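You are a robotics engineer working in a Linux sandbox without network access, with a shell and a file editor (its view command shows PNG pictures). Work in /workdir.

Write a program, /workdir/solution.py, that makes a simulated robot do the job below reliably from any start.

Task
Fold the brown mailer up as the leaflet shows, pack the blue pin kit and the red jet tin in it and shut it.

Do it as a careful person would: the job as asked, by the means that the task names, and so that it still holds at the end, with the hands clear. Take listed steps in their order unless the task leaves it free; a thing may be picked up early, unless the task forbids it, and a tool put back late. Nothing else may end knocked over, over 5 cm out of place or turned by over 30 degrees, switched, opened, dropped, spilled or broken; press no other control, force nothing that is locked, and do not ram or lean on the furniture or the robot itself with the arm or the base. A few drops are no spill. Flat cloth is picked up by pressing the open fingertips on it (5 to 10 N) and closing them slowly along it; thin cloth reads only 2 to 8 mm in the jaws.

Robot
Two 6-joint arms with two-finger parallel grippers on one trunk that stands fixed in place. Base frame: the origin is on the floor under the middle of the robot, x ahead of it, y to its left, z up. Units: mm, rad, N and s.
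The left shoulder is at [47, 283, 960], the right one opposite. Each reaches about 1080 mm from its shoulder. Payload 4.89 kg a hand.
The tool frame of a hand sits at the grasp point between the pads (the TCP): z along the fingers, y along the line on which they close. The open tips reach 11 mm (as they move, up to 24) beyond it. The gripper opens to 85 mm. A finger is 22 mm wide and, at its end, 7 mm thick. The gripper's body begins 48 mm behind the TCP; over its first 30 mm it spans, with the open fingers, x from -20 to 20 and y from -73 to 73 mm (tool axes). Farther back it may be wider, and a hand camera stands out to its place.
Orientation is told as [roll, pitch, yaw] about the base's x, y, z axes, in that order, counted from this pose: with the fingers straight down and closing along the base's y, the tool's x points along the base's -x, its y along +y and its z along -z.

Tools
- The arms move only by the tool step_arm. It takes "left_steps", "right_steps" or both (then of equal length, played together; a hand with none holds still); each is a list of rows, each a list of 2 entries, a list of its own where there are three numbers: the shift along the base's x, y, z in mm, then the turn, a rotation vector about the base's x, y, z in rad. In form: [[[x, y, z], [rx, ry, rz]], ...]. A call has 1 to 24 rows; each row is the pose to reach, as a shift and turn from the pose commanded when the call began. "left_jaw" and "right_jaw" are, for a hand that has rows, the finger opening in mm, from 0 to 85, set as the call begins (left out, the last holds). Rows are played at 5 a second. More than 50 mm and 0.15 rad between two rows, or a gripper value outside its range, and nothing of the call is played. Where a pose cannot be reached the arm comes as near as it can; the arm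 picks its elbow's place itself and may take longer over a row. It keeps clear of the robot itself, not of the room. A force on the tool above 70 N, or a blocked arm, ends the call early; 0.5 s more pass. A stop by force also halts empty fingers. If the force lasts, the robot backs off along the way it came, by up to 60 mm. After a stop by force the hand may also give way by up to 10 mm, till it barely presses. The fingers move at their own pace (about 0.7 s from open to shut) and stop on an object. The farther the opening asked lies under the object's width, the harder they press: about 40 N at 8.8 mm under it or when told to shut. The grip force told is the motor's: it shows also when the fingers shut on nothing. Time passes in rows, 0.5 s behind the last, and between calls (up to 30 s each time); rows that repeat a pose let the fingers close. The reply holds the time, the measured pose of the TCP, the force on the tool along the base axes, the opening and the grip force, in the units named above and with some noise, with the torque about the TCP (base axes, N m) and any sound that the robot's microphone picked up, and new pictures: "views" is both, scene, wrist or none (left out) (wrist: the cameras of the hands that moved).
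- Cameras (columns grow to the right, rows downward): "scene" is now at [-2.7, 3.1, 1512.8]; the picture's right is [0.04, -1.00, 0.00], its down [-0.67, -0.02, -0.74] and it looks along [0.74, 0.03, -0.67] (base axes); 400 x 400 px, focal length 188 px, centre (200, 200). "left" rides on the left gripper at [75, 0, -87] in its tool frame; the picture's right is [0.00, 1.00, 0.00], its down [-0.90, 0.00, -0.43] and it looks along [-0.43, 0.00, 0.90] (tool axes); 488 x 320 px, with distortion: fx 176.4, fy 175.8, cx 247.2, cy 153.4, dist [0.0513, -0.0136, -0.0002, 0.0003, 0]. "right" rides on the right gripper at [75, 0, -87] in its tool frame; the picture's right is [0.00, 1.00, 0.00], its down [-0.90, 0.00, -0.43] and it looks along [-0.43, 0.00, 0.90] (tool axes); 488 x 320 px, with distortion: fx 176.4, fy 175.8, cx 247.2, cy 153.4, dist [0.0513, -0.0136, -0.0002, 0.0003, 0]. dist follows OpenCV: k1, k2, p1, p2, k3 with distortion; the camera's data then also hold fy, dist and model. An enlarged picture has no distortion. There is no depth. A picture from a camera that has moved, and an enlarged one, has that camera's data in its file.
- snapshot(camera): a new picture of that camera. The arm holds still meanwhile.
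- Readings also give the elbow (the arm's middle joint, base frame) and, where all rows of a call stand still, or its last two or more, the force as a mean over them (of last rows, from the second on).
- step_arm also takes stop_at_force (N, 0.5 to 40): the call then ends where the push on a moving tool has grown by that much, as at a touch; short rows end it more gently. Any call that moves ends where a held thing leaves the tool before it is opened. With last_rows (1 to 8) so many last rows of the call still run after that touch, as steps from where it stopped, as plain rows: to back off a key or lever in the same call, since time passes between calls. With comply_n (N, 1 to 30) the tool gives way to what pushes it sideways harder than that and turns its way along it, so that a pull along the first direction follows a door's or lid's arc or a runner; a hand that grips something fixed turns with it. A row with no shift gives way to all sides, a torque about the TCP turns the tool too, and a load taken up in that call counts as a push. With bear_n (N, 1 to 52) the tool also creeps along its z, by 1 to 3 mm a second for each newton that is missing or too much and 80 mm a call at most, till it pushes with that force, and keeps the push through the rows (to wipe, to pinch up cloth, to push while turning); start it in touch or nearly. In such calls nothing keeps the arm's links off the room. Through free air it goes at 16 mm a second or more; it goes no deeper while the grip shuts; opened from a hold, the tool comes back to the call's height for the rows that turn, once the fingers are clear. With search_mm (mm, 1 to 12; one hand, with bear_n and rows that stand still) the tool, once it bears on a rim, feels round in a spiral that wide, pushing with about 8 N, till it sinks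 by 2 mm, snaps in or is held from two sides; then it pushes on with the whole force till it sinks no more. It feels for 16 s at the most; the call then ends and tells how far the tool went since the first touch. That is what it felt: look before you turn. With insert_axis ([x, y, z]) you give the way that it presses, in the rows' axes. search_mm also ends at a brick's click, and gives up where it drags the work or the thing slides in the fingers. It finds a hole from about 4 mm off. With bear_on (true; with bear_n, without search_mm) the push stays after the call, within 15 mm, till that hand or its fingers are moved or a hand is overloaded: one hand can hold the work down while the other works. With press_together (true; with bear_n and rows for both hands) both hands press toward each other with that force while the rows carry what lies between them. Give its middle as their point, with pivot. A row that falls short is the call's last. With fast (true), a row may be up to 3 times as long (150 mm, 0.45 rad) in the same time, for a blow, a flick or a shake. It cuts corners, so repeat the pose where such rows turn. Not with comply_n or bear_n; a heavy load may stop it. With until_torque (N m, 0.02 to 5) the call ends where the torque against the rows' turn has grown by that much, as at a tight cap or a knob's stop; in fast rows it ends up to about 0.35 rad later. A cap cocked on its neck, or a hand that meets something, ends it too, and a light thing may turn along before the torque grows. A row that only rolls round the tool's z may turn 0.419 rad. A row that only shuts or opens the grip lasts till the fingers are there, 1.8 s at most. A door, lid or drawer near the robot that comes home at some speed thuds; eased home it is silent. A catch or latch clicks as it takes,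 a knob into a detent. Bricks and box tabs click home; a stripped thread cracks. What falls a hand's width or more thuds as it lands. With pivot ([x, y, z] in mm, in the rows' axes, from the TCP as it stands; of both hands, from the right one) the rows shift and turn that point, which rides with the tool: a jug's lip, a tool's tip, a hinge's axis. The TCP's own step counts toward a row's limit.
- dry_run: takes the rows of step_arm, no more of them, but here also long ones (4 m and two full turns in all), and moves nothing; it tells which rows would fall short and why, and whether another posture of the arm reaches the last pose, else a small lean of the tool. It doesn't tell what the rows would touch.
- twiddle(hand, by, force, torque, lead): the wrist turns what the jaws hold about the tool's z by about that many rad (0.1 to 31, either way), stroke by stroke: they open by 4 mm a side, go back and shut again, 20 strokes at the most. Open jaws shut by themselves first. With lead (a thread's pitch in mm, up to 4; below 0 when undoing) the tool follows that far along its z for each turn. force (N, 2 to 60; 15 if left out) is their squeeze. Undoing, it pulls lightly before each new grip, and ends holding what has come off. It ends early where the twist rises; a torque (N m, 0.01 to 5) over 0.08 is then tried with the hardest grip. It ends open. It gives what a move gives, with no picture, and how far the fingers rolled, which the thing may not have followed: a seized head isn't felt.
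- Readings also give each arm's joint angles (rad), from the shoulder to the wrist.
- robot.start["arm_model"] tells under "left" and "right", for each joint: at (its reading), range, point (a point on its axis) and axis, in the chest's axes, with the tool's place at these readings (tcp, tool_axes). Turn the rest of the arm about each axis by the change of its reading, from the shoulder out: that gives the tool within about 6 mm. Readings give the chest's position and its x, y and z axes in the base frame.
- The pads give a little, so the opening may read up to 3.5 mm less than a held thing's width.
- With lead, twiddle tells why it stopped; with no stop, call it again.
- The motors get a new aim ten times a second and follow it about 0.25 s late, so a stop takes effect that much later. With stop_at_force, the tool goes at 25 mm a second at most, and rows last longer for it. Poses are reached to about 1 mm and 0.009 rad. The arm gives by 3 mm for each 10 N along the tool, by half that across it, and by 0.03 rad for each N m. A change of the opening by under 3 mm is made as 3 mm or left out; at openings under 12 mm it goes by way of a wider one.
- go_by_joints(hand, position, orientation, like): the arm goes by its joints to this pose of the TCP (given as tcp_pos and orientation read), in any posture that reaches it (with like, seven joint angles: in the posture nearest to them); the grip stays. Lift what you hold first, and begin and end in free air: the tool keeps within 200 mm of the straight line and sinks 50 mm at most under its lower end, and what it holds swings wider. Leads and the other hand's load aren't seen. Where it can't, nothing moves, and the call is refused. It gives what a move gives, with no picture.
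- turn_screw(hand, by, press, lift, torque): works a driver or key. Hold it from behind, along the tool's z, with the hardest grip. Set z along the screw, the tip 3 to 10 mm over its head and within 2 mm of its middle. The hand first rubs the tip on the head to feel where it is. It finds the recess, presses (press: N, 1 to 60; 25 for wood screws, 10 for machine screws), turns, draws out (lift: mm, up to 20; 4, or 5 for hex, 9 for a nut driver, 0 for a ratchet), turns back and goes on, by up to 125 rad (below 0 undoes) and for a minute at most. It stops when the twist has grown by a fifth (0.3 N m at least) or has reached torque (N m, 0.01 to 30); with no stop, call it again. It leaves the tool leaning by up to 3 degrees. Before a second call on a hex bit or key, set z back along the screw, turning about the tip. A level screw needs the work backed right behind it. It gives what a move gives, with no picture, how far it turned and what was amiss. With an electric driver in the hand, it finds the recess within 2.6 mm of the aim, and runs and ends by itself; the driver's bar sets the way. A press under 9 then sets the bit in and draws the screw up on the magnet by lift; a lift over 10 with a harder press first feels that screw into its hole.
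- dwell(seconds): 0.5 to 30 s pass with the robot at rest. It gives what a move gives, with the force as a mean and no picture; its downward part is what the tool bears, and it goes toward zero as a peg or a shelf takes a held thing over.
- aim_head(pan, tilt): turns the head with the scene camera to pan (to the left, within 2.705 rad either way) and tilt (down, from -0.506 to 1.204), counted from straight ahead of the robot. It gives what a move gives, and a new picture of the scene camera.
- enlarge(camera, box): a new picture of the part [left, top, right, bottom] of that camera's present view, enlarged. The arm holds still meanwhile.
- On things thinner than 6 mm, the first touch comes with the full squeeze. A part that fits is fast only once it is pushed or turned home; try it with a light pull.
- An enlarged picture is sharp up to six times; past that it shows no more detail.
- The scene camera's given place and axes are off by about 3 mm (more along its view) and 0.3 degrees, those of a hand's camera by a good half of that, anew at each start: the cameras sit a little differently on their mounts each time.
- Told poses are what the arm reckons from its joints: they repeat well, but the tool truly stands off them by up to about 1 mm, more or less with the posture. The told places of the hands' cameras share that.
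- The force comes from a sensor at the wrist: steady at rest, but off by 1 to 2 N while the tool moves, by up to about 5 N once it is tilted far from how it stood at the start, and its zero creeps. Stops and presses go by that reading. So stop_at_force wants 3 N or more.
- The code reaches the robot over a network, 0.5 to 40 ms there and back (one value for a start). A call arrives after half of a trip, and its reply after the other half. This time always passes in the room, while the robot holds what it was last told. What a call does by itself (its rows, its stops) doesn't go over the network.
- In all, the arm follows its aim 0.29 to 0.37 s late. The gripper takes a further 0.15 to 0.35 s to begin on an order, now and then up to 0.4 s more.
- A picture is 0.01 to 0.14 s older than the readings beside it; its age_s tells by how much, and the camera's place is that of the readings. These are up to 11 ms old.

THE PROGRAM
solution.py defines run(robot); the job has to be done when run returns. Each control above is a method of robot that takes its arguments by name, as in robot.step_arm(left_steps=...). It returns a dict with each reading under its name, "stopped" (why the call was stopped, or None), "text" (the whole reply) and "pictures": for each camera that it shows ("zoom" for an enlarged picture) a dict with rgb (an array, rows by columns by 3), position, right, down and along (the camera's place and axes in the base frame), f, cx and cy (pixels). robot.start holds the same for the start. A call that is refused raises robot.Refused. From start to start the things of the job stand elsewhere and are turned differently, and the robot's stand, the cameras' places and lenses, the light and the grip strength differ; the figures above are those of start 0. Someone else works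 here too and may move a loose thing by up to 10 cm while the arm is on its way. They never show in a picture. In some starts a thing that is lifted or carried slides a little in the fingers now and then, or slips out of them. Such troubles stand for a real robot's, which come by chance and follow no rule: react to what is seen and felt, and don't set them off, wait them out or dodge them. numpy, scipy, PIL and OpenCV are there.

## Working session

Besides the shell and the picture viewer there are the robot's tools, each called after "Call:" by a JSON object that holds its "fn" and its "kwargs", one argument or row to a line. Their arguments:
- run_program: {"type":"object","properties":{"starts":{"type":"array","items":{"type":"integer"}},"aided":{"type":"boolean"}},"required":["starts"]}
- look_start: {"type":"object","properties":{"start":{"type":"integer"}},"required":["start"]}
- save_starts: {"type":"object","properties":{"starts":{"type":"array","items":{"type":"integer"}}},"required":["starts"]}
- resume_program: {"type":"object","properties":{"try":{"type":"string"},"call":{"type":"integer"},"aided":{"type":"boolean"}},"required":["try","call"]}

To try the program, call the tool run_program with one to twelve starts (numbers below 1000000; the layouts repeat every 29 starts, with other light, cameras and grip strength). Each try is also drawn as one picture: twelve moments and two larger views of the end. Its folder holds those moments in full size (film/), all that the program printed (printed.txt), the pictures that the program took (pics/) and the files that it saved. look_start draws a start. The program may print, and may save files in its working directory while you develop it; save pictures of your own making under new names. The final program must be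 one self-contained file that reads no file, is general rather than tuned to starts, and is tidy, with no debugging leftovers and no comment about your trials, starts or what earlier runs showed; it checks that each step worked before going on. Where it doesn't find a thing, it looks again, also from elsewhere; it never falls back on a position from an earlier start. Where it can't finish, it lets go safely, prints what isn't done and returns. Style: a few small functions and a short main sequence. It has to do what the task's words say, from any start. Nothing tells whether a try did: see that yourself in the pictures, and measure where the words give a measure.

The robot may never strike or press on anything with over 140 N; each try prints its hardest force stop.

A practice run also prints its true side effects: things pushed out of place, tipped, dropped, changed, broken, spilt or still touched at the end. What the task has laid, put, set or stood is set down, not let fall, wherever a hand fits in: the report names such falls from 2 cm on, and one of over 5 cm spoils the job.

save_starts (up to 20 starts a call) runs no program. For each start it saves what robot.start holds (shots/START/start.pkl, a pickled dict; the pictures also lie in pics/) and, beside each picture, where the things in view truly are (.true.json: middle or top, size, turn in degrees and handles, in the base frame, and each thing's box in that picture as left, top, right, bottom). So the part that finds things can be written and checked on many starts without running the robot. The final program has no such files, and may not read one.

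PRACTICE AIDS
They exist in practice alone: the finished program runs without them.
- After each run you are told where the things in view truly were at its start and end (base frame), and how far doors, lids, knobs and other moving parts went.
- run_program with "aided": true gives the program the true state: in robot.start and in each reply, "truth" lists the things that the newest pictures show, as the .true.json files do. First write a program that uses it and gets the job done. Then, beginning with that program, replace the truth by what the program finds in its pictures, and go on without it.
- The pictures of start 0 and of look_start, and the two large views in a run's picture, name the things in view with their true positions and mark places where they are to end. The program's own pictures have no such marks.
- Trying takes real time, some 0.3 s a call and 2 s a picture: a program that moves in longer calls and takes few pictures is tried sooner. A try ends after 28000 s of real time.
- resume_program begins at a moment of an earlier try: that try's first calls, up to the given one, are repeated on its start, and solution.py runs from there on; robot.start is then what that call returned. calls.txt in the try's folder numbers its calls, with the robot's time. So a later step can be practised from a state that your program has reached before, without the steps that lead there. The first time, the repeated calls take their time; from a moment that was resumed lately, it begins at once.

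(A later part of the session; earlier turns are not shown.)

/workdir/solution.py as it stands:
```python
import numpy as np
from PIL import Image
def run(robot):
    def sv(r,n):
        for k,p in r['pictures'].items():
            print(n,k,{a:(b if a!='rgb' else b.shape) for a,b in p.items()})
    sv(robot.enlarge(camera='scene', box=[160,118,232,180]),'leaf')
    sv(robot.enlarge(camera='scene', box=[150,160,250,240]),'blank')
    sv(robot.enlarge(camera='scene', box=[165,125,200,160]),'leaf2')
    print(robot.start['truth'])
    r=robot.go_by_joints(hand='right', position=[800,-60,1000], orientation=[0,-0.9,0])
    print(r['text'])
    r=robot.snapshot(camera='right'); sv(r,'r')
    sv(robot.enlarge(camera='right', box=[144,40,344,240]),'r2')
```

View /workdir/pics/a.png

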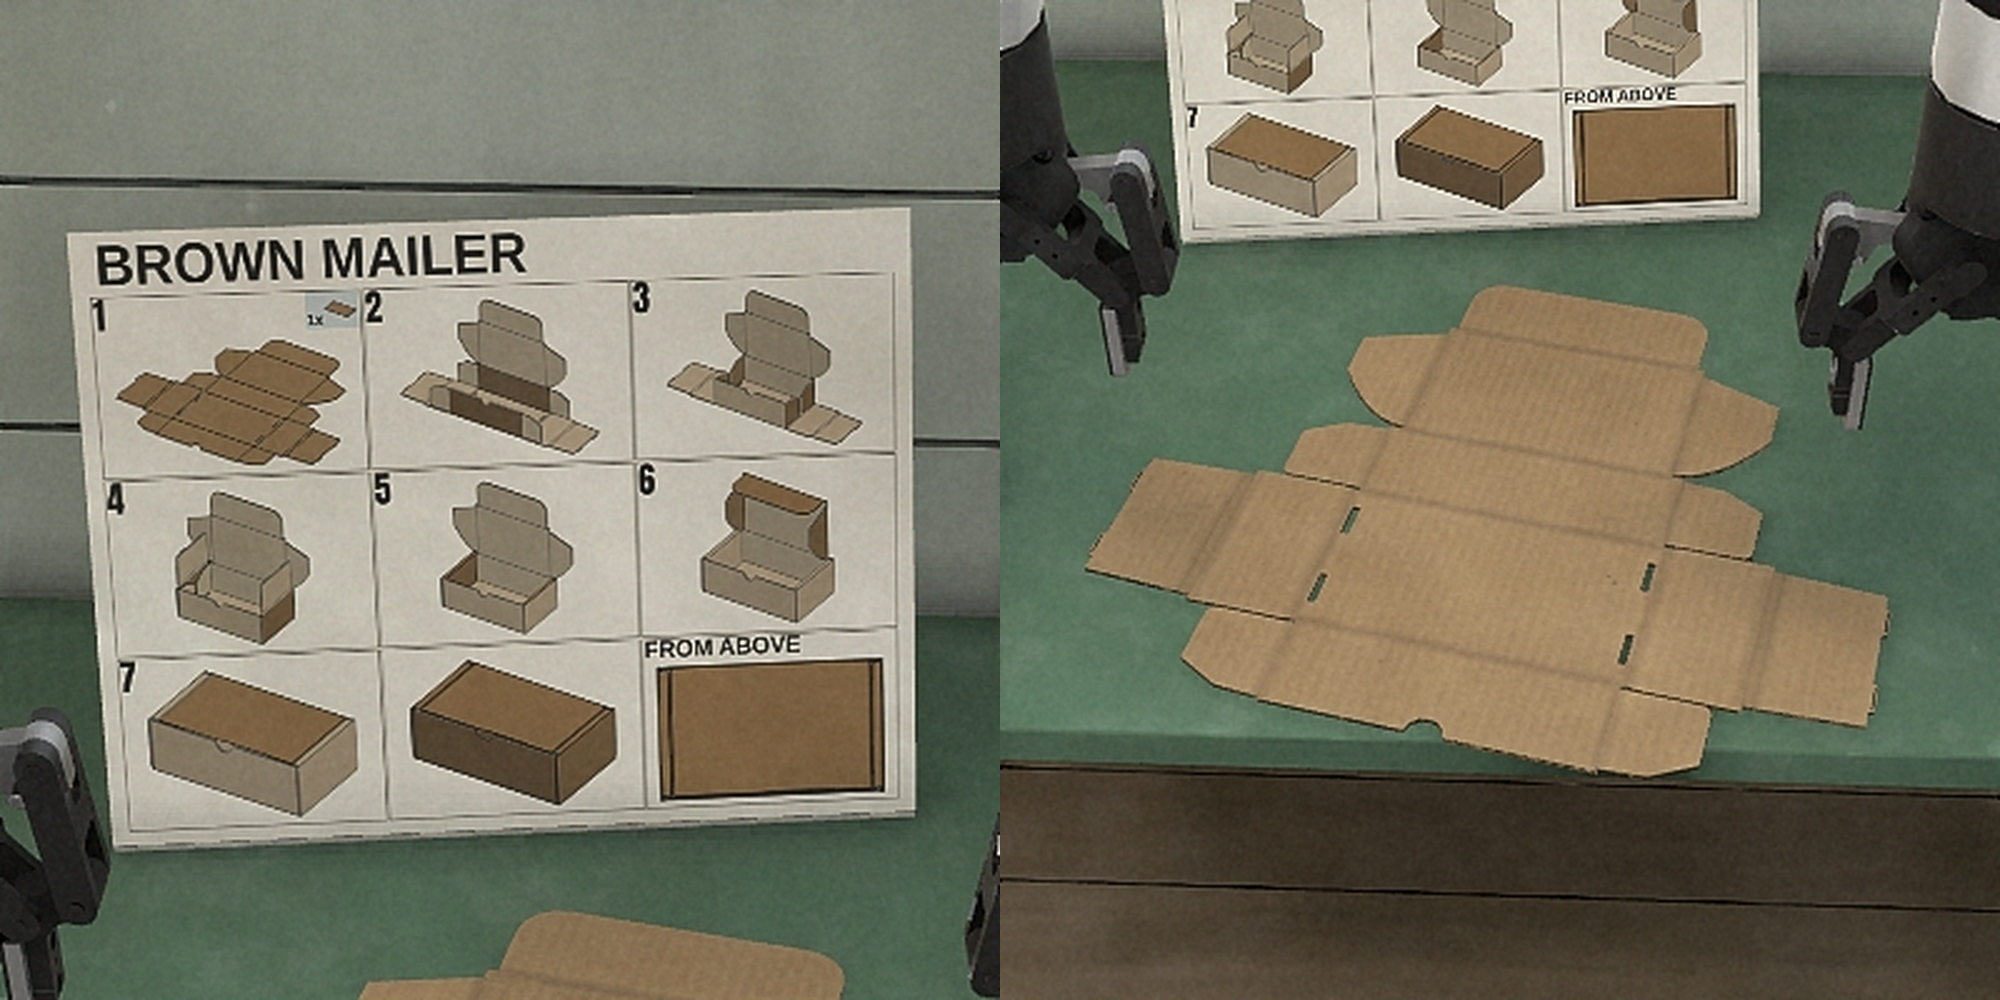

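Call:
{"fn": "save_starts", "kwargs": {
  "starts": [20,21,22,23,24,25,26,27,28]
}}

```text
shots/20: start.pkl, pics/000_scene.true.json, pics/000_right.true.json, pics/000_left.true.json
shots/21: start.pkl, pics/000_scene.true.json, pics/000_right.true.json, pics/000_left.true.json
shots/22: start.pkl, pics/000_scene.true.json, pics/000_right.true.json, pics/000_left.true.json
shots/23: start.pkl, pics/000_scene.true.json, pics/000_right.true.json, pics/000_left.true.json
shots/24: start.pkl, pics/000_scene.true.json, pics/000_right.true.json, pics/000_left.true.json
shots/25: start.pkl, pics/000_scene.true.json, pics/000_right.true.json, pics/000_left.true.json
shots/26: start.pkl, pics/000_scene.true.json, pics/000_right.true.json, pics/000_left.true.json
shots/27: start.pkl, pics/000_scene.true.json, pics/000_right.true.json, pics/000_left.true.json
shots/28: start.pkl, pics/000_scene.true.json, pics/000_right.true.json, pics/000_left.true.json
```

```bash
cd /workdir; mkdir -p dev; cat > dev/top.py <<'EOF'
import pickle, numpy as np, cv2, json, sys
def project(p,P):
    d=P-np.asarray(p['position'])
    z=d@np.asarray(p['along']); x=d@np.asarray(p['right'])/z; y=d@np.asarray(p['down'])/z
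    if 'dist' in p:
        k1,k2,p1,p2,k3=p['dist']; r2=x*x+y*y
        g=1+k1*r2+k2*r2*r2+k3*r2**3
        x,y=x*g+2*p1*x*y+p2*(r2+2*x*x), y*g+p1*(r2+2*y*y)+2*p2*x*y
    return p['f']*x+p['cx'], p.get('fy',p['f'])*y+p['cy']
def top(p,x0=400,x1=1400,y0=-750,y1=750,res=3,z=741):
    X,Y=np.meshgrid(np.arange(x1,x0,-res),np.arange(y1,y0,-res),indexing='ij')
    u,v=project(p,np.stack([X,Y,np.full(X.shape,z)],-1).astype(float))
    return cv2.remap(p['rgb'],(u-.5).astype('f4'),(v-.5).astype('f4'),cv2.INTER_CUBIC)
if __name__=='__main__':
    ims=[]
    for s in range(20):
        st=pickle.load(open(f'shots/{s}/start.pkl','rb'))
        im=top(st['pictures']['scene'],res=4).copy()
        cv2.putText(im,str(s),(5,20),0,.7,(255,255,0),2)
        ims.append(im)
    M=np.vstack([np.hstack(ims[i*4:i*4+4]) for i in range(5)])
    cv2.imwrite('pics/a.png',M[...,::-1])
EOF
python3 dev/top.py
```

```text
(no output)
```

View /workdir/pics/a.png

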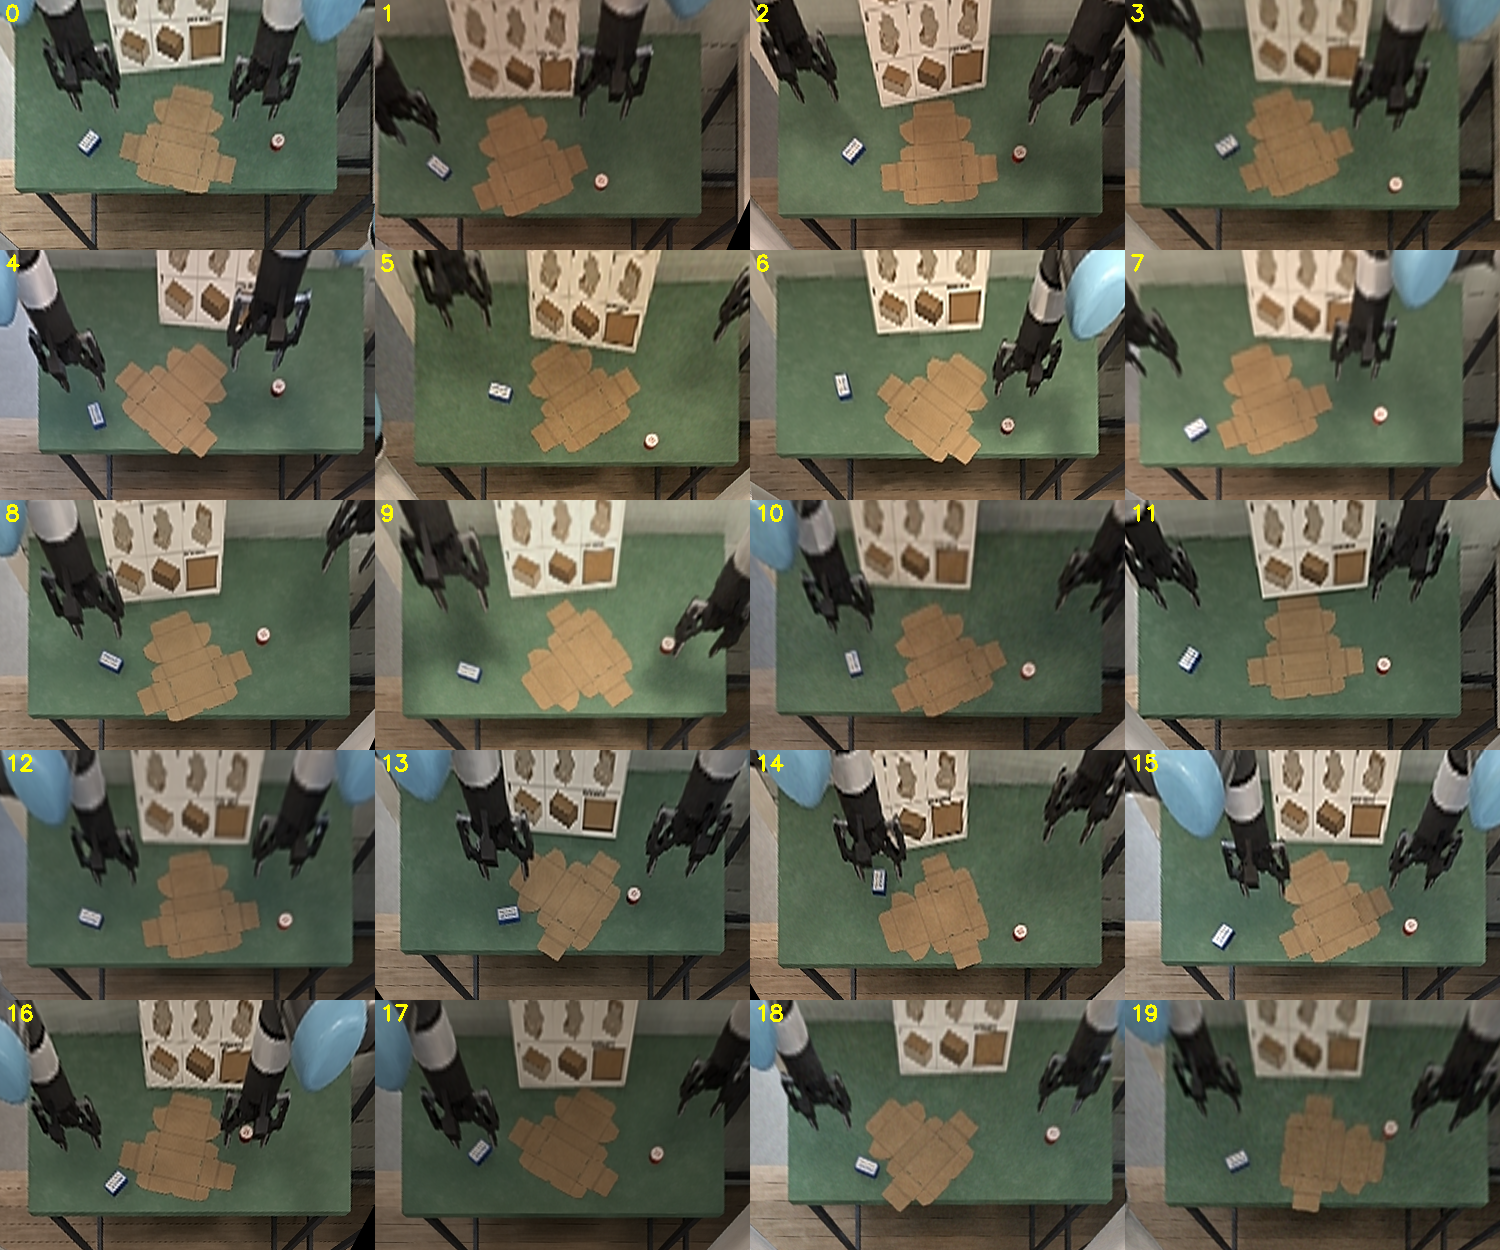

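```bash
cd /workdir; cat > dev/geo.py <<'EOF'
import json, numpy as np, pickle, cv2
from top import *
acc={}
for s in range(29):
    d={}
    for c in ['scene','left','right']:
        for t in json.load(open(f'/workdir/shots/{s}/pics/000_{c}.true.json'))['things']:
            d[t['name']]=t
    if s>=20: print(s,[(k[:8],v.get('centre',v.get('top')),v['yaw']) for k,v in d.items() if 'size' in v and 'inside' not in k])
    m=d['brown mailer']; a=np.radians(m['yaw']); R=np.array([[np.cos(a),np.sin(a),0],[-np.sin(a),np.cos(a),0],[0,0,1]])
    c=np.array(m['centre'])
    for k,v in d.items():
        if 'mailer' in k:
            for f in ['centre','pivot','top']:
                if f in v: acc.setdefault((k,f),[]).append(R@(np.array(v[f])-c))
            if 'handles' in v: acc.setdefault((k,'h'),[]).append(R@(np.array(v['handles'][0])-c))
            if 'axis' in v: acc.setdefault((k,'ax'),[]).append(R@(np.array(v['axis'])))
for k in sorted(acc): print(k,len(acc[k]),np.round(np.mean(acc[k],0),1),np.round(np.std(acc[k],0),1))
ims=[]
for s in range(20,29):
    st=pickle.load(open(f'/workdir/shots/{s}/start.pkl','rb'))
    im=top(st['pictures']['scene'],res=4).copy()
    cv2.putText(im,str(s),(5,20),0,.7,(255,255,0),2)
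    ims.append(im)
M=np.vstack([np.hstack(ims[i*3:i*3+3]) for i in range(3)])
cv2.imwrite('/workdir/pics/a.png',M[...,::-1])
EOF
cd dev; python3 geo.py; pip list 2>/dev/null
```

```text
20 [('brown ma', [764.0, 25.0, 741.0], -49.0), ('blue pin', [712.0, 298.0, 749.0], -46.0), ('red jet ', [765.0, -345.0, 749.0], 175.0)]
21 [('brown ma', [738.0, 70.0, 741.0], -75.0), ('blue pin', [788.0, 338.0, 749.0], 59.0), ('red jet ', [699.0, -361.0, 749.0], 165.0)]
22 [('brown ma', [772.0, 120.0, 741.0], -30.0), ('blue pin', [703.0, 356.0, 749.0], -86.0), ('red jet ', [720.0, -286.0, 749.0], 17.0)]
23 [('brown ma', [754.0, 34.0, 741.0], -73.0), ('blue pin', [850.0, 315.0, 749.0], -11.0), ('red jet ', [950.0, -203.0, 749.0], 42.0)]
24 [('brown ma', [728.0, 46.0, 741.0], -73.0), ('blue pin', [858.0, 341.0, 749.0], -101.0), ('red jet ', [646.0, -351.0, 749.0], -44.0)]
25 [('brown ma', [716.0, 105.0, 741.0], -113.0), ('blue pin', [807.0, 494.0, 749.0], -157.0), ('red jet ', [667.0, -299.0, 749.0], -169.0)]
26 [('brown ma', [716.0, -44.0, 741.0], -19.0), ('blue pin', [807.0, 321.0, 749.0], -157.0), ('red jet ', [749.0, -369.0, 749.0], -165.0)]
27 [('brown ma', [768.0, 122.0, 741.0], 34.0), ('blue pin', [908.0, 498.0, 749.0], 80.0), ('red jet ', [835.0, -149.0, 749.0], 106.0)]
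28 [('brown ma', [732.0, 3.0, 741.0], -123.0), ('blue pin', [642.0, 374.0, 749.0], -156.0), ('red jet ', [739.0, -248.0, 749.0], -54.0)]
('brown mailer', 'centre') 29 [0. 0. 0.] [0. 0. 0.]
('brown mailer back wall', 'ax') 19 [ 1. -0.  0.] [0. 0. 0.]
('brown mailer back wall', 'centre') 19 [-0.1 88.3  0. ] [0.6 0.4 0. ]
('brown mailer back wall', 'pivot') 19 [ 0.1 56.5  0. ] [0.4 0.4 0. ]
('brown mailer front wall', 'ax') 28 [-1.  0.  0.] [0. 0. 0.]
('brown mailer front wall', 'centre') 28 [ -0.  -87.7   0. ] [0.5 0.4 0. ]
('brown mailer front wall', 'pivot') 28 [  0.  -56.4   0. ] [0.4 0.4 0. ]
('brown mailer inside', 'top') 29 [0.1 4.  2. ] [0.4 0.4 0. ]
('brown mailer left back ear', 'ax') 22 [0. 1. 0.] [0. 0. 0.]
('brown mailer left back ear', 'centre') 22 [-120.    86.9    0. ] [0.6 0.8 0. ]
('brown mailer left back ear', 'h') 22 [-139.3   83.     0. ] [0.6 0.8 0. ]
('brown mailer left back ear', 'pivot') 22 [-94.8  88.8   0. ] [0.5 0.5 0. ]
('brown mailer left front ear', 'ax') 27 [0. 1. 0.] [0. 0. 0.]
('brown mailer left front ear', 'centre') 27 [-120.   -86.6    0. ] [0.5 0.8 0. ]
('brown mailer left front ear', 'h') 27 [-139.4  -82.6    0. ] [0.6 0.9 0. ]
('brown mailer left front ear', 'pivot') 27 [-94.9 -88.6   0. ] [0.7 0.7 0. ]
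('brown mailer left inner wall', 'ax') 25 [0. 1. 0.] [0. 0. 0.]
('brown mailer left inner wall', 'centre') 25 [-1.992e+02  1.000e-01  0.000e+00] [0.4 1.1 0. ]
('brown mailer left inner wall', 'h') 25 [-2.223e+02  1.000e-01  0.000e+00] [0.3 1.2 0. ]
('brown mailer left inner wall', 'pivot') 25 [-1.68e+02  1.00e-01  0.00e+00] [0.4 1.  0. ]
('brown mailer left lid wing', 'ax') 20 [0. 1. 0.] [0. 0. 0.]
('brown mailer left lid wing', 'centre') 20 [-110.1  175.1    0. ] [0.8 0.7 0. ]
('brown mailer left lid wing', 'h') 20 [-132.8  186.4    0. ] [0.9 0.6 0. ]
('brown mailer left lid wing', 'pivot') 20 [-86.9 173.    0. ] [0.8 0.6 0. ]
('brown mailer left outer wall', 'ax') 26 [0. 1. 0.] [0. 0. 0.]
('brown mailer left outer wall', 'centre') 26 [-1.3e+02  1.0e-01  0.0e+00] [0.4 0.8 0. ]
('brown mailer left outer wall', 'pivot') 26 [-98.2   0.1   0. ] [0.3 0.7 0. ]
('brown mailer left wall top', 'ax') 25 [0. 1. 0.] [0. 0. 0.]
('brown mailer left wall top', 'centre') 25 [-164.7    0.2    0. ] [0.3 0.9 0. ]
('brown mailer left wall top', 'pivot') 25 [-1.614e+02  1.000e-01  0.000e+00] [0.3 0.9 0. ]
('brown mailer lid', 'ax') 9 [ 1. -0.  0.] [0. 0. 0.]
('brown mailer lid', 'centre') 9 [  0.4 174.6   0. ] [1.  0.5 0. ]
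('brown mailer lid', 'pivot') 9 [  0.3 119.5   0. ] [0.7 0.4 0. ]
('brown mailer right back ear', 'ax') 18 [ 0. -1.  0.] [0. 0. 0.]
('brown mailer right back ear', 'centre') 18 [120.   86.7   0. ] [0.6 0.8 0. ]
('brown mailer right back ear', 'h') 18 [139.5  82.9   0. ] [0.6 0.9 0. ]
('brown mailer right back ear', 'pivot') 18 [94.9 88.9  0. ] [0.6 0.5 0. ]
('brown mailer right front ear', 'ax') 26 [-0. -1.  0.] [0. 0. 0.]
('brown mailer right front ear', 'centre') 26 [120.  -86.6   0. ] [0.6 0.7 0. ]
('brown mailer right front ear', 'h') 26 [139.4 -82.7   0. ] [0.6 0.8 0. ]
('brown mailer right front ear', 'pivot') 26 [ 94.9 -88.6   0. ] [0.6 0.6 0. ]
('brown mailer right inner wall', 'ax') 22 [ 0. -1.  0.] [0. 0. 0.]
('brown mailer right inner wall', 'centre') 22 [199.2   0.    0. ] [0.3 1.3 0. ]
('brown mailer right inner wall', 'h') 22 [2.224e+02 1.000e-01 0.000e+00] [0.4 1.3 0. ]
('brown mailer right inner wall', 'pivot') 22 [168.  -0.   0.] [0.4 1.  0. ]
('brown mailer right lid wing', 'ax') 9 [ 0. -1.  0.] [0. 0. 0.]
('brown mailer right lid wing', 'centre') 9 [110.3 174.8   0. ] [1.1 1.  0. ]
('brown mailer right lid wing', 'h') 9 [133.1 186.1   0. ] [1.1 0.8 0. ]
('brown mailer right lid wing', 'pivot') 9 [ 87.2 172.8   0. ] [1.2 0.8 0. ]
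('brown mailer right outer wall', 'ax') 23 [-0. -1.  0.] [0. 0. 0.]
('brown mailer right outer wall', 'centre') 23 [130.1   0.    0. ] [0.4 0.8 0. ]
('brown mailer right outer wall', 'pivot') 23 [98.3 -0.   0. ] [0.4 0.6 0. ]
('brown mailer right wall top', 'ax') 22 [ 0. -1.  0.] [0. 0. 0.]
('brown mailer right wall top', 'centre') 22 [164.8   0.    0. ] [0.4 0.9 0. ]
('brown mailer right wall top', 'pivot') 22 [ 1.613e+02 -1.000e-01  0.000e+00] [0.3 0.9 0. ]
('brown mailer tuck flap', 'ax') 8 [ 1. -0.  0.] [0. 0. 0.]
('brown mailer tuck flap', 'centre') 8 [  0.6 257.2   0. ] [1.3 0.4 0. ]
('brown mailer tuck flap', 'h') 8 [  0.6 277.3   0. ] [1.3 0.3 0. ]
('brown mailer tuck flap', 'pivot') 8 [  0.7 229.    0. ] [1.  0.3 0. ]
```

View /workdir/pics/a.png

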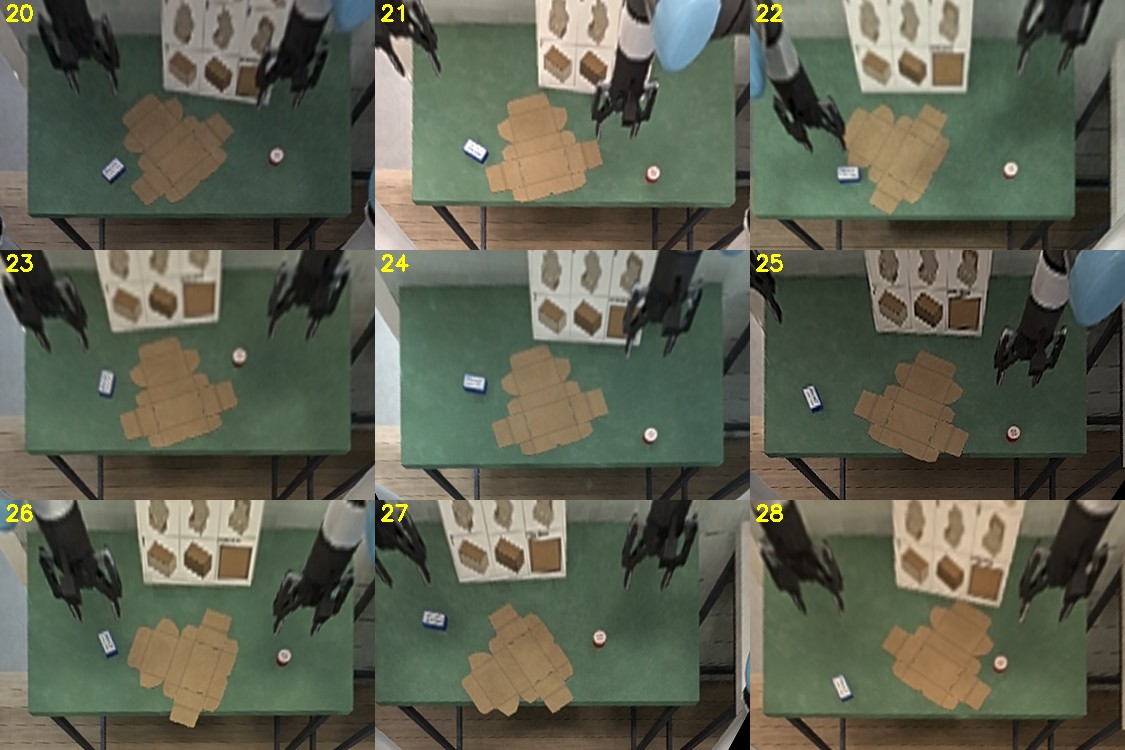

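```bash
cd /workdir; cat > dev/lib.py <<'EOF'
import numpy as np, cv2, pickle
from scipy.spatial.transform import Rotation as Rot
DOWN = np.diag([-1.0, 1.0, -1.0])
HANDS = ('left', 'right')
LOG = open('log.txt', 'w')
def log(*a):
    print(*a, file=LOG, flush=True)
def rot(axis, deg):
    a = np.array(dict(x=(1,0,0), y=(0,1,0), z=(0,0,1))[axis] if isinstance(axis, str) else axis, float)
    return Rot.from_rotvec(a / np.linalg.norm(a) * np.radians(deg)).as_matrix()
def r1(v): return [round(float(x), 1) for x in v]
def unit(v):
    v = np.asarray(v, float); return v / np.linalg.norm(v)
def aim(z, x):
    z = unit(z); x = np.asarray(x, float); x = unit(x - z * (x @ z))
    return np.column_stack([x, np.cross(z, x), z])
def reach(w):
    return float(np.interp(w, [0, 20, 40, 60, 85], [24, 23.6, 21.7, 18.2, 11]))
class Rig:
    def __init__(s, robot):
        s.robot = robot; s.last = robot.start; s.cmd = {}; s.n = 0
        s.jaw = {h: s.last[h + '_width'] for h in HANDS}
        s.o = np.zeros(3); s.M = np.eye(3); s.truth = {}
        for h in HANDS: s.sync(h)
        s.note(s.last)
    def pose(s, h):
        return np.array(s.last[h + '_tcp_pos'], float), Rot.from_euler('xyz', s.last[h + '_orientation']).as_matrix() @ DOWN
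    def sync(s, h): s.cmd[h] = s.pose(h)
    def note(s, r):
        for t in r.get('truth') or []: s.truth[t['name'].replace('brown mailer ', '')] = t
        return r
    def frame_truth(s):
        t = s.truth['brown mailer']; s.o = np.array([t['centre'][0], t['centre'][1], 740.]); s.M = rot('z', t['yaw'])
    def W(s, p, R, w=0):
        """fingertip pose in the mailer frame -> TCP pose in the base frame"""
        R = s.M @ R
        return s.o + s.M @ np.asarray(p, float) - R[:, 2] * reach(w), R
    def tip(s, h):
        p, R = s.pose(h)
        return s.M.T @ (p + R[:, 2] * reach(s.last[h + '_width']) - s.o)
    def force(s, h): return s.M.T @ np.array(s.last[h + '_wrist_force'])
    def move(s, left=None, right=None, step=30, turn=0.14, jaws=None, hold=0, tag='', **kw):
        paths = {h: [s.cmd[h]] + list(p) for h, p in zip(HANDS, (left, right)) if p}
        n = max(len(p) for p in paths.values())
        rows = {h: [] for h in paths}
        for i in range(1, n):
            seg = {}
            k = 1
            for h, p in paths.items():
                a, b = p[min(i - 1, len(p) - 1)], p[min(i, len(p) - 1)]
                rv = Rot.from_matrix(b[1] @ a[1].T).as_rotvec()
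                seg[h] = a, b, rv
                k = max(k, int(np.ceil(np.linalg.norm(b[0] - a[0]) / step)), int(np.ceil(np.linalg.norm(rv) / turn)))
            for h, (a, b, rv) in seg.items():
                rows[h] += [(a[0] + (b[0] - a[0]) * j / k, Rot.from_rotvec(rv * j / k).as_matrix() @ a[1]) for j in range(1, k + 1)]
        for h in rows: rows[h] += [rows[h][-1]] * hold
        N = len(next(iter(rows.values())))
        for i in range(0, N, 24):
            args = dict(kw)
            for h in rows:
                p0, R0 = s.cmd[h]
                args[h + '_steps'] = [[(p - p0).tolist(), Rot.from_matrix(R @ R0.T).as_rotvec().tolist()] for p, R in rows[h][i:i + 24]]
                if jaws and h in jaws: args[h + '_jaw'] = s.jaw[h] = jaws[h]
            r = s.last = s.note(s.robot.step_arm(**args)); s.n += 1
            for h in rows:
                s.cmd[h] = rows[h][i:i + 24][-1]
                if r['stopped'] or 'bear_n' in kw: s.sync(h)
            extra = [l for l in r['text'].split('\n') if not l.startswith(('left_', 'right_', 'chest', 'head', 't:', 'pictures'))]
            log(s.n, tag, 't%.0f' % r['t'], *[f"{h[0]}{r1(s.tip(h))} w{r[h+'_width']} F{r1(s.force(h))}" for h in HANDS], *extra)
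            if r['stopped']: break
        return r
    def joints(s, h, pose, **kw):
        s.last = s.robot.go_by_joints(hand=h, position=pose[0].tolist(), orientation=Rot.from_matrix(pose[1] @ DOWN.T).as_euler('xyz').tolist(), **kw)
        s.n += 1; s.sync(h); log(s.n, 'joints', h, s.last[h + '_joint angles'], s.last['stopped'])
    def zoom(s, cam='scene', at=(0, 40, 30), half=260, tag=''):
        if cam == 'scene':
            p = s.robot.start['pictures'].get('scene') if 'scene' in s.robot.start['pictures'] else None
            if p is None or 'rgb' not in p:
                if not hasattr(s, 'sc'): s.sc = s.robot.snapshot(camera='scene')['pictures']['scene']; s.n += 1
                p = s.sc
            d = s.o + s.M @ np.array(at, float) - p['position']; z = d @ p['along']
            u, v, k = p['cx'] + p['f'] * (d @ p['right']) / z, p['cy'] + p['f'] * (d @ p['down']) / z, p['f'] * half / z
            r = s.robot.enlarge(camera='scene', box=[int(u - k), int(v - k), int(u + k), int(v + k)])
        else:
            r = s.robot.snapshot(camera=cam)
        s.n += 1; s.note(r)
        T = {t['name'].replace('brown mailer ', ''): t for t in r.get('truth') or []}
        m = T.get('brown mailer')
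        log(s.n, 'PIC', tag, ' '.join(''.join(w[0] for w in k.split()) + '=%.0f' % t['now'] for k, t in sorted(T.items()) if 'now' in t),
            m and (r1(s.M.T @ (np.array(m['centre']) - s.o)), m['yaw'], m['tilt']))
        return r
EOF
cat > dev/mk.sh <<'EOF'
#!/bin/bash
cd /workdir/dev; cat lib.py "$@" > ../solution.py
EOF
chmod +x dev/mk.sh
cat > dev/mont.py <<'EOF'
import sys, glob, cv2, numpy as np, os
runs=sorted(glob.glob('/workdir/runs/*'))
a=sys.argv[1:]
run=runs[-1]
if a and not a[0].isdigit() and a[0][0]=='r': run=glob.glob('/workdir/runs/'+a[0][1:]+'*')[0]; a=a[1:]
fs=[f for f in sorted(glob.glob(run+'/pics/*.png')) if (int(os.path.basename(f).split('_')[0]) in map(int,a) if a else not os.path.basename(f).startswith('000'))]
n=len(fs); cols=min(n,4 if n>6 else 3); H=400 if n>6 else 480
ims=[]
for f in fs:
    im=cv2.imread(f); k=H/max(im.shape[:2]) 
    im=cv2.resize(im,None,fx=k,fy=k,interpolation=cv2.INTER_CUBIC)
    im=(255*(im/255.)**0.75).astype('u1')
    t=np.zeros((H,H,3),'u1'); t[:im.shape[0],:im.shape[1]]=im[:H,:H]
    cv2.putText(t,os.path.basename(f)[:-4],(4,16),0,.5,(0,255,255),1); ims.append(t)
while len(ims)%cols: ims.append(ims[0]*0)
cv2.imwrite('/workdir/pics/a.png',np.vstack([np.hstack(ims[i:i+cols]) for i in range(0,len(ims),cols)]))
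print(run,n)
EOF
cat > dev/e1.py <<'EOF'
def run(robot):
    g = Rig(robot); g.frame_truth()
    Rv = aim((0,0,-1),(0,-1,0))
    Rc = aim((0,-0.43,-0.9),(0,-1,0))
    # camera straight above the blank
    def camat(p): 
        R = g.M @ Rc
        return g.o + g.M @ np.array(p,float) - R @ np.array([75,0,-87.]), R
    g.move(left=[(np.array([600,450,1030.]),DOWN)], right=[camat((0,120,330))], step=45)
    g.zoom('right')
    for box in ([94,20,254,125],[240,20,400,125],[94,100,254,205],[240,100,400,205]):
        robot.enlarge(camera='right', box=box)
    g.move(right=[camat((0,270,330))], step=45)
    robot.enlarge(camera='right', box=[147,50,347,181])
    # gripper shape
    g.move(right=[(np.array([620,-250,1000.]),DOWN)], step=45)
    Rl = aim((0,-0.9,0.0),(0,0,1))
    g.move(left=[(np.array([620,100,1030.]),Rl)], step=45)
    for yaw in (90,):
      for w in (85,45,0):
        g.move(right=[(np.array([620,-250,1000.]),rot('z',yaw)@DOWN)], jaws={'right':w}, hold=5)
        robot.enlarge(camera='left', box=[147,50,347,181])
    g.move(right=[(np.array([620,-250,1000.]),DOWN)], hold=2)
    robot.enlarge(camera='left', box=[147,50,347,181])
EOF
dev/mk.sh e1.py
```

```text
(no output)
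```

Call:
{"fn": "run_program", "kwargs": {
  "starts": [2],
  "aided": true
}}

```text
start 2: the program ran to its end; ended at 24 s after 18 calls; force stops 0; side effects: none; picture: runs/005_start2/film.png
truly, at the start (base frame, mm): brown mailer middle [708.0, 0.0, 741.0], turned -85.0 degrees; blue pin kit middle [789.0, 340.0, 749.0], turned -41.0 degrees; brown mailer inside top [712.0, 0.0, 743.0], turned -85.0 degrees; red jet tin middle [772.0, -315.0, 749.0], turned 118.0 degrees; brown mailer left inner wall middle [692.0, 199.0, 741.0], turned to 0.0 degrees (shut 90.0, open 0.0); brown mailer left wall top middle [695.0, 164.0, 741.0], turned to 0.0 degrees (shut 90.0, open 0.0); brown mailer left outer wall middle [698.0, 130.0, 741.0], turned to -0.0 degrees (shut 90.0, open 0.0); brown mailer left front ear middle [612.0, 113.0, 741.0], turned to -0.0 degrees (shut 90.0, open 0.0); brown mailer left back ear middle [785.0, 127.0, 741.0], turned to 0.0 degrees (shut 90.0, open 0.0); brown mailer left lid wing middle [874.0, 124.0, 741.0], turned to 0.0 degrees (shut 90.0, open 0.0); brown mailer right front ear middle [632.0, -127.0, 741.0], turned to -0.0 degrees (shut 90.0, open 0.0); brown mailer right inner wall middle [725.0, -198.0, 741.0], turned to 0.0 degrees (shut 90.0, open 0.0); brown mailer right wall top middle [722.0, -164.0, 741.0], turned to 0.0 degrees (shut 90.0, open 0.0); brown mailer right outer wall middle [719.0, -129.0, 741.0], turned to -0.0 degrees (shut 90.0, open 0.0); brown mailer front wall middle [621.0, -7.0, 741.0], turned to 0.0 degrees (shut 90.0, open 0.0); brown mailer back wall middle [796.0, 7.0, 741.0], turned to -0.0 degrees (shut 90.0, open 0.0)
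truly, at the end (base frame, mm): brown mailer middle [708.0, 0.0, 741.0], turned -85.0 degrees; blue pin kit middle [789.0, 340.0, 749.0], turned -41.0 degrees; brown mailer inside top [712.0, 0.0, 743.0], turned -85.0 degrees; red jet tin middle [772.0, -315.0, 749.0], turned 118.0 degrees; brown mailer left front ear middle [612.0, 113.0, 741.0], turned to -0.0 degrees (shut 90.0, open 0.0); brown mailer left outer wall middle [698.0, 130.0, 741.0], turned to -0.0 degrees (shut 90.0, open 0.0); brown mailer front wall middle [621.0, -7.0, 741.0], turned to 0.0 degrees (shut 90.0, open 0.0); brown mailer left wall top middle [695.0, 164.0, 741.0], turned to 0.0 degrees (shut 90.0, open 0.0); brown mailer left inner wall middle [692.0, 199.0, 741.0], turned to 0.0 degrees (shut 90.0, open 0.0); brown mailer left back ear middle [785.0, 127.0, 741.0], turned to 0.0 degrees (shut 90.0, open 0.0); brown mailer back wall middle [796.0, 7.0, 741.0], turned to -0.0 degrees (shut 90.0, open 0.0); brown mailer right front ear middle [632.0, -127.0, 741.0], turned to -0.0 degrees (shut 90.0, open 0.0); brown mailer right outer wall middle [719.0, -129.0, 741.0], turned to -0.0 degrees (shut 90.0, open 0.0); brown mailer left lid wing middle [874.0, 124.0, 741.0], turned to 0.0 degrees (shut 90.0, open 0.0); brown mailer right back ear middle [805.0, -112.0, 741.0], turned to 0.0 degrees (shut 90.0, open 0.0); brown mailer lid middle [882.0, 14.0, 741.0], turned to -0.0 degrees (shut 90.0, open 0.0)
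truly, parts that move: brown mailer left inner wall turns from 90 (shut) to 0 (open) degrees: 0 at the start, 0 to 0 on the way, 0 at the end; brown mailer left wall top turns from 90 (shut) to 0 (open) degrees: 0 at the start, 0 to 0 on the way, 0 at the end; brown mailer left outer wall turns from 90 (shut) to 0 (open) degrees: -0 at the start, -0 to -0 on the way, -0 at the end; brown mailer left front ear turns from 90 (shut) to 0 (open) degrees: -0 at the start, -0 to -0 on the way, -0 at the end; brown mailer left back ear turns from 90 (shut) to 0 (open) degrees: 0 at the start, 0 to 0 on the way, 0 at the end; brown mailer left lid wing turns from 90 (shut) to 0 (open) degrees: 0 at the start, 0 to 0 on the way, 0 at the end; brown mailer right front ear turns from 90 (shut) to 0 (open) degrees: -0 at the start, -0 to -0 on the way, -0 at the end; brown mailer right inner wall turns from 90 (shut) to 0 (open) degrees: 0 at the start, 0 to 0 on the way, 0 at the end
```

```bash
cd /workdir; python3 dev/mont.py; cat $(ls -d runs/* | tail -1)/log.txt
```

```text
/workdir/runs/005_start2 10
1  t3 l[-434.8, -55.6, 271.4] w85.2 F[-0.2, 0.3, -0.6] r[57.8, 50.9, 238.6] w85.2 F[1.5, 0.4, 0.7] right hand out of reach, approached as far as the arm can: row 9 (row 9: joint 3 at its end (1 is at the shoulder); short by 33.0 mm and 0.035 rad) left joints allow a turn about the tool's z of: [2.793, -3.316] right joints allow a turn about the tool's z of: [2.793, -3.142]
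2 PIC  bw=-0 fw=0 lbe=0 llw=0 low=-0 l=-0 rbe=0 rfe=-0 riw=0 rlw=0 row=-0 rwt=0 ([0.0, 0.0, 1.0], -85.0, 0)
3  t4 l[-434.7, -55.6, 271.4] w85.2 F[0.1, 0.1, -0.8] r[58.3, 51.8, 238.8] w85.2 F[1.1, 0.5, 1.0] right hand out of reach, approached as far as the arm can: row 1 (row 1: joint 3 at its end (1 is at the shoulder); short by 36.0 mm and 0.0 rad) right joints allow a turn about the tool's z of: [2.793, -3.142]
4  t7 l[-434.6, -55.8, 271.4] w85.2 F[-0.2, 0.2, -0.4] r[300.0, -352.8, 278.5] w85.2 F[-0.3, 0.1, 0.3] right joints allow a turn about the tool's z of: [3.142, -2.793]
5  t11 l[-73.0, -67.4, 282.2] w85.2 F[-0.9, -1.2, 1.7] r[299.9, -352.8, 278.6] w85.2 F[-0.2, 0.6, 0.1] left joints allow a turn about the tool's z of: [3.142, -3.142]
6  t15 l[-73.2, -67.5, 282.2] w85.2 F[-1.0, -1.0, 2.0] r[298.9, -353.8, 278.8] w85.2 F[-0.3, 0.4, 0.5] right joints allow a turn about the tool's z of: [4.712, -1.222]
7  t18 l[-73.2, -67.5, 282.2] w85.2 F[-0.9, -1.3, 1.6] r[297.8, -353.7, 269.1] w45.2 F[-0.2, 0.4, 0.6] right joints allow a turn about the tool's z of: [4.712, -1.222]
8  t20 l[-73.2, -67.5, 282.2] w85.2 F[-1.2, -1.2, 1.9] r[297.4, -353.7, 265.9] w0.0 F[-0.2, 0.4, 0.6] right joints allow a turn about the tool's z of: [4.712, -1.222]
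9  t24 l[-73.2, -67.5, 282.2] w85.2 F[-1.0, -1.2, 1.8] r[299.7, -351.2, 266.0] w0.0 F[-0.6, 0.3, -0.2] right joints allow a turn about the tool's z of: [3.142, -2.793]
```

View /workdir/pics/a.png

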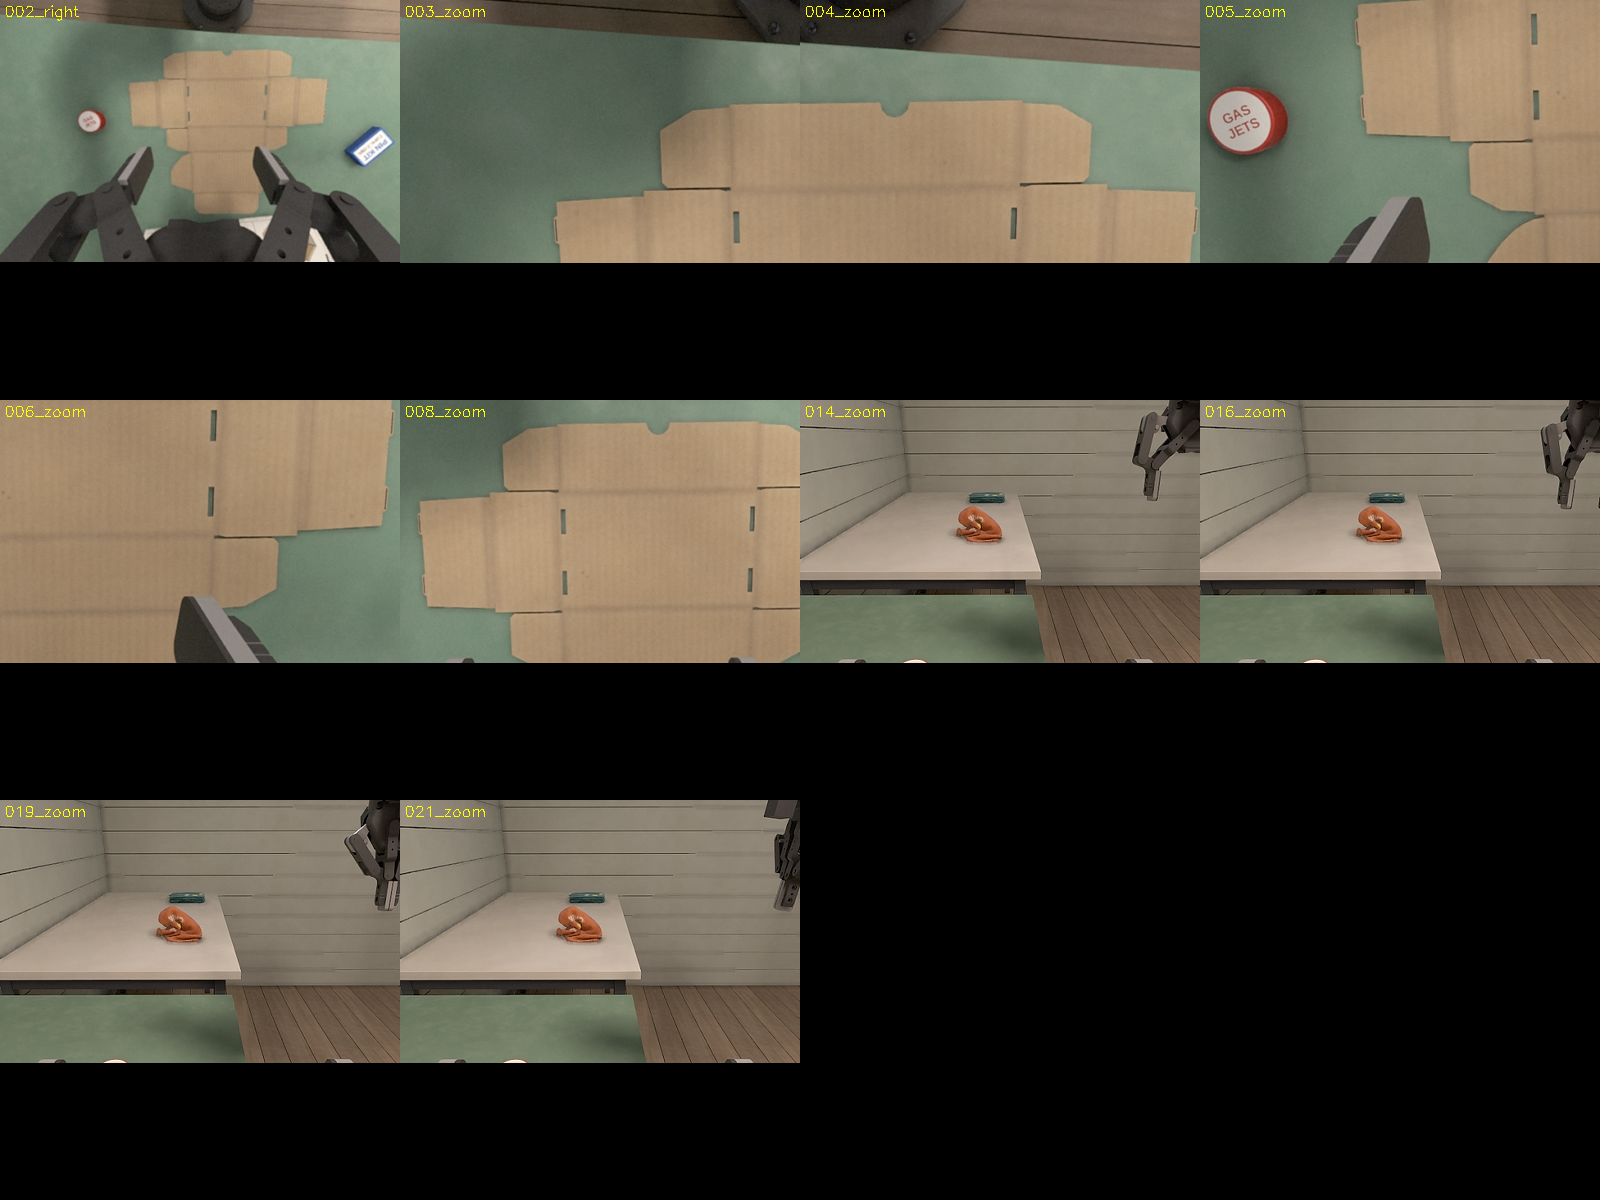

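```bash
cd /workdir; cat > dev/rect.py <<'EOF'
import json, numpy as np, cv2
from top import project
def load(f):
    p=json.load(open(f+'.json')); p['rgb']=cv2.imread(f+'.png')[...,::-1].copy(); return p
if __name__=='__main__':
    a=np.radians(-85); M=np.array([[np.cos(a),-np.sin(a),0],[np.sin(a),np.cos(a),0],[0,0,1]]); o=np.array([708,0,743.])
    k=3
    U,V=np.meshgrid(np.arange(-250,250,1/k),np.arange(310,-140,-1/k))
    P=o+np.stack([U,V,0*U],-1)@M.T
    out=None
    for n in ['002_right','003_zoom','004_zoom','005_zoom','006_zoom']:
        p=load('/workdir/runs/005_start2/pics/'+n)
        u,v=project(p,P)
        im=cv2.remap(p['rgb'],(u-.5).astype('f4'),(v-.5).astype('f4'),cv2.INTER_CUBIC)
        m=(u>2)&(u<485)&(v>2)&(v<318)
        if out is None: out=im
        else: out[m]=im[m]
    for x in range(-250,251,50):
        cv2.line(out,((x+250)*k,0),((x+250)*k,2000),(255,255,255),1); cv2.putText(out,str(x),((x+250)*k+2,12),0,.5,(255,255,0))
    for y in range(-100,301,50):
        cv2.line(out,(0,(310-y)*k),(2000,(310-y)*k),(255,255,255),1); cv2.putText(out,str(y),(2,(310-y)*k-2),0,.5,(255,255,0))
    cv2.imwrite('/workdir/pics/a.png',out[...,::-1])
EOF
cd dev; python3 rect.py
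```

```text
(no output)
```

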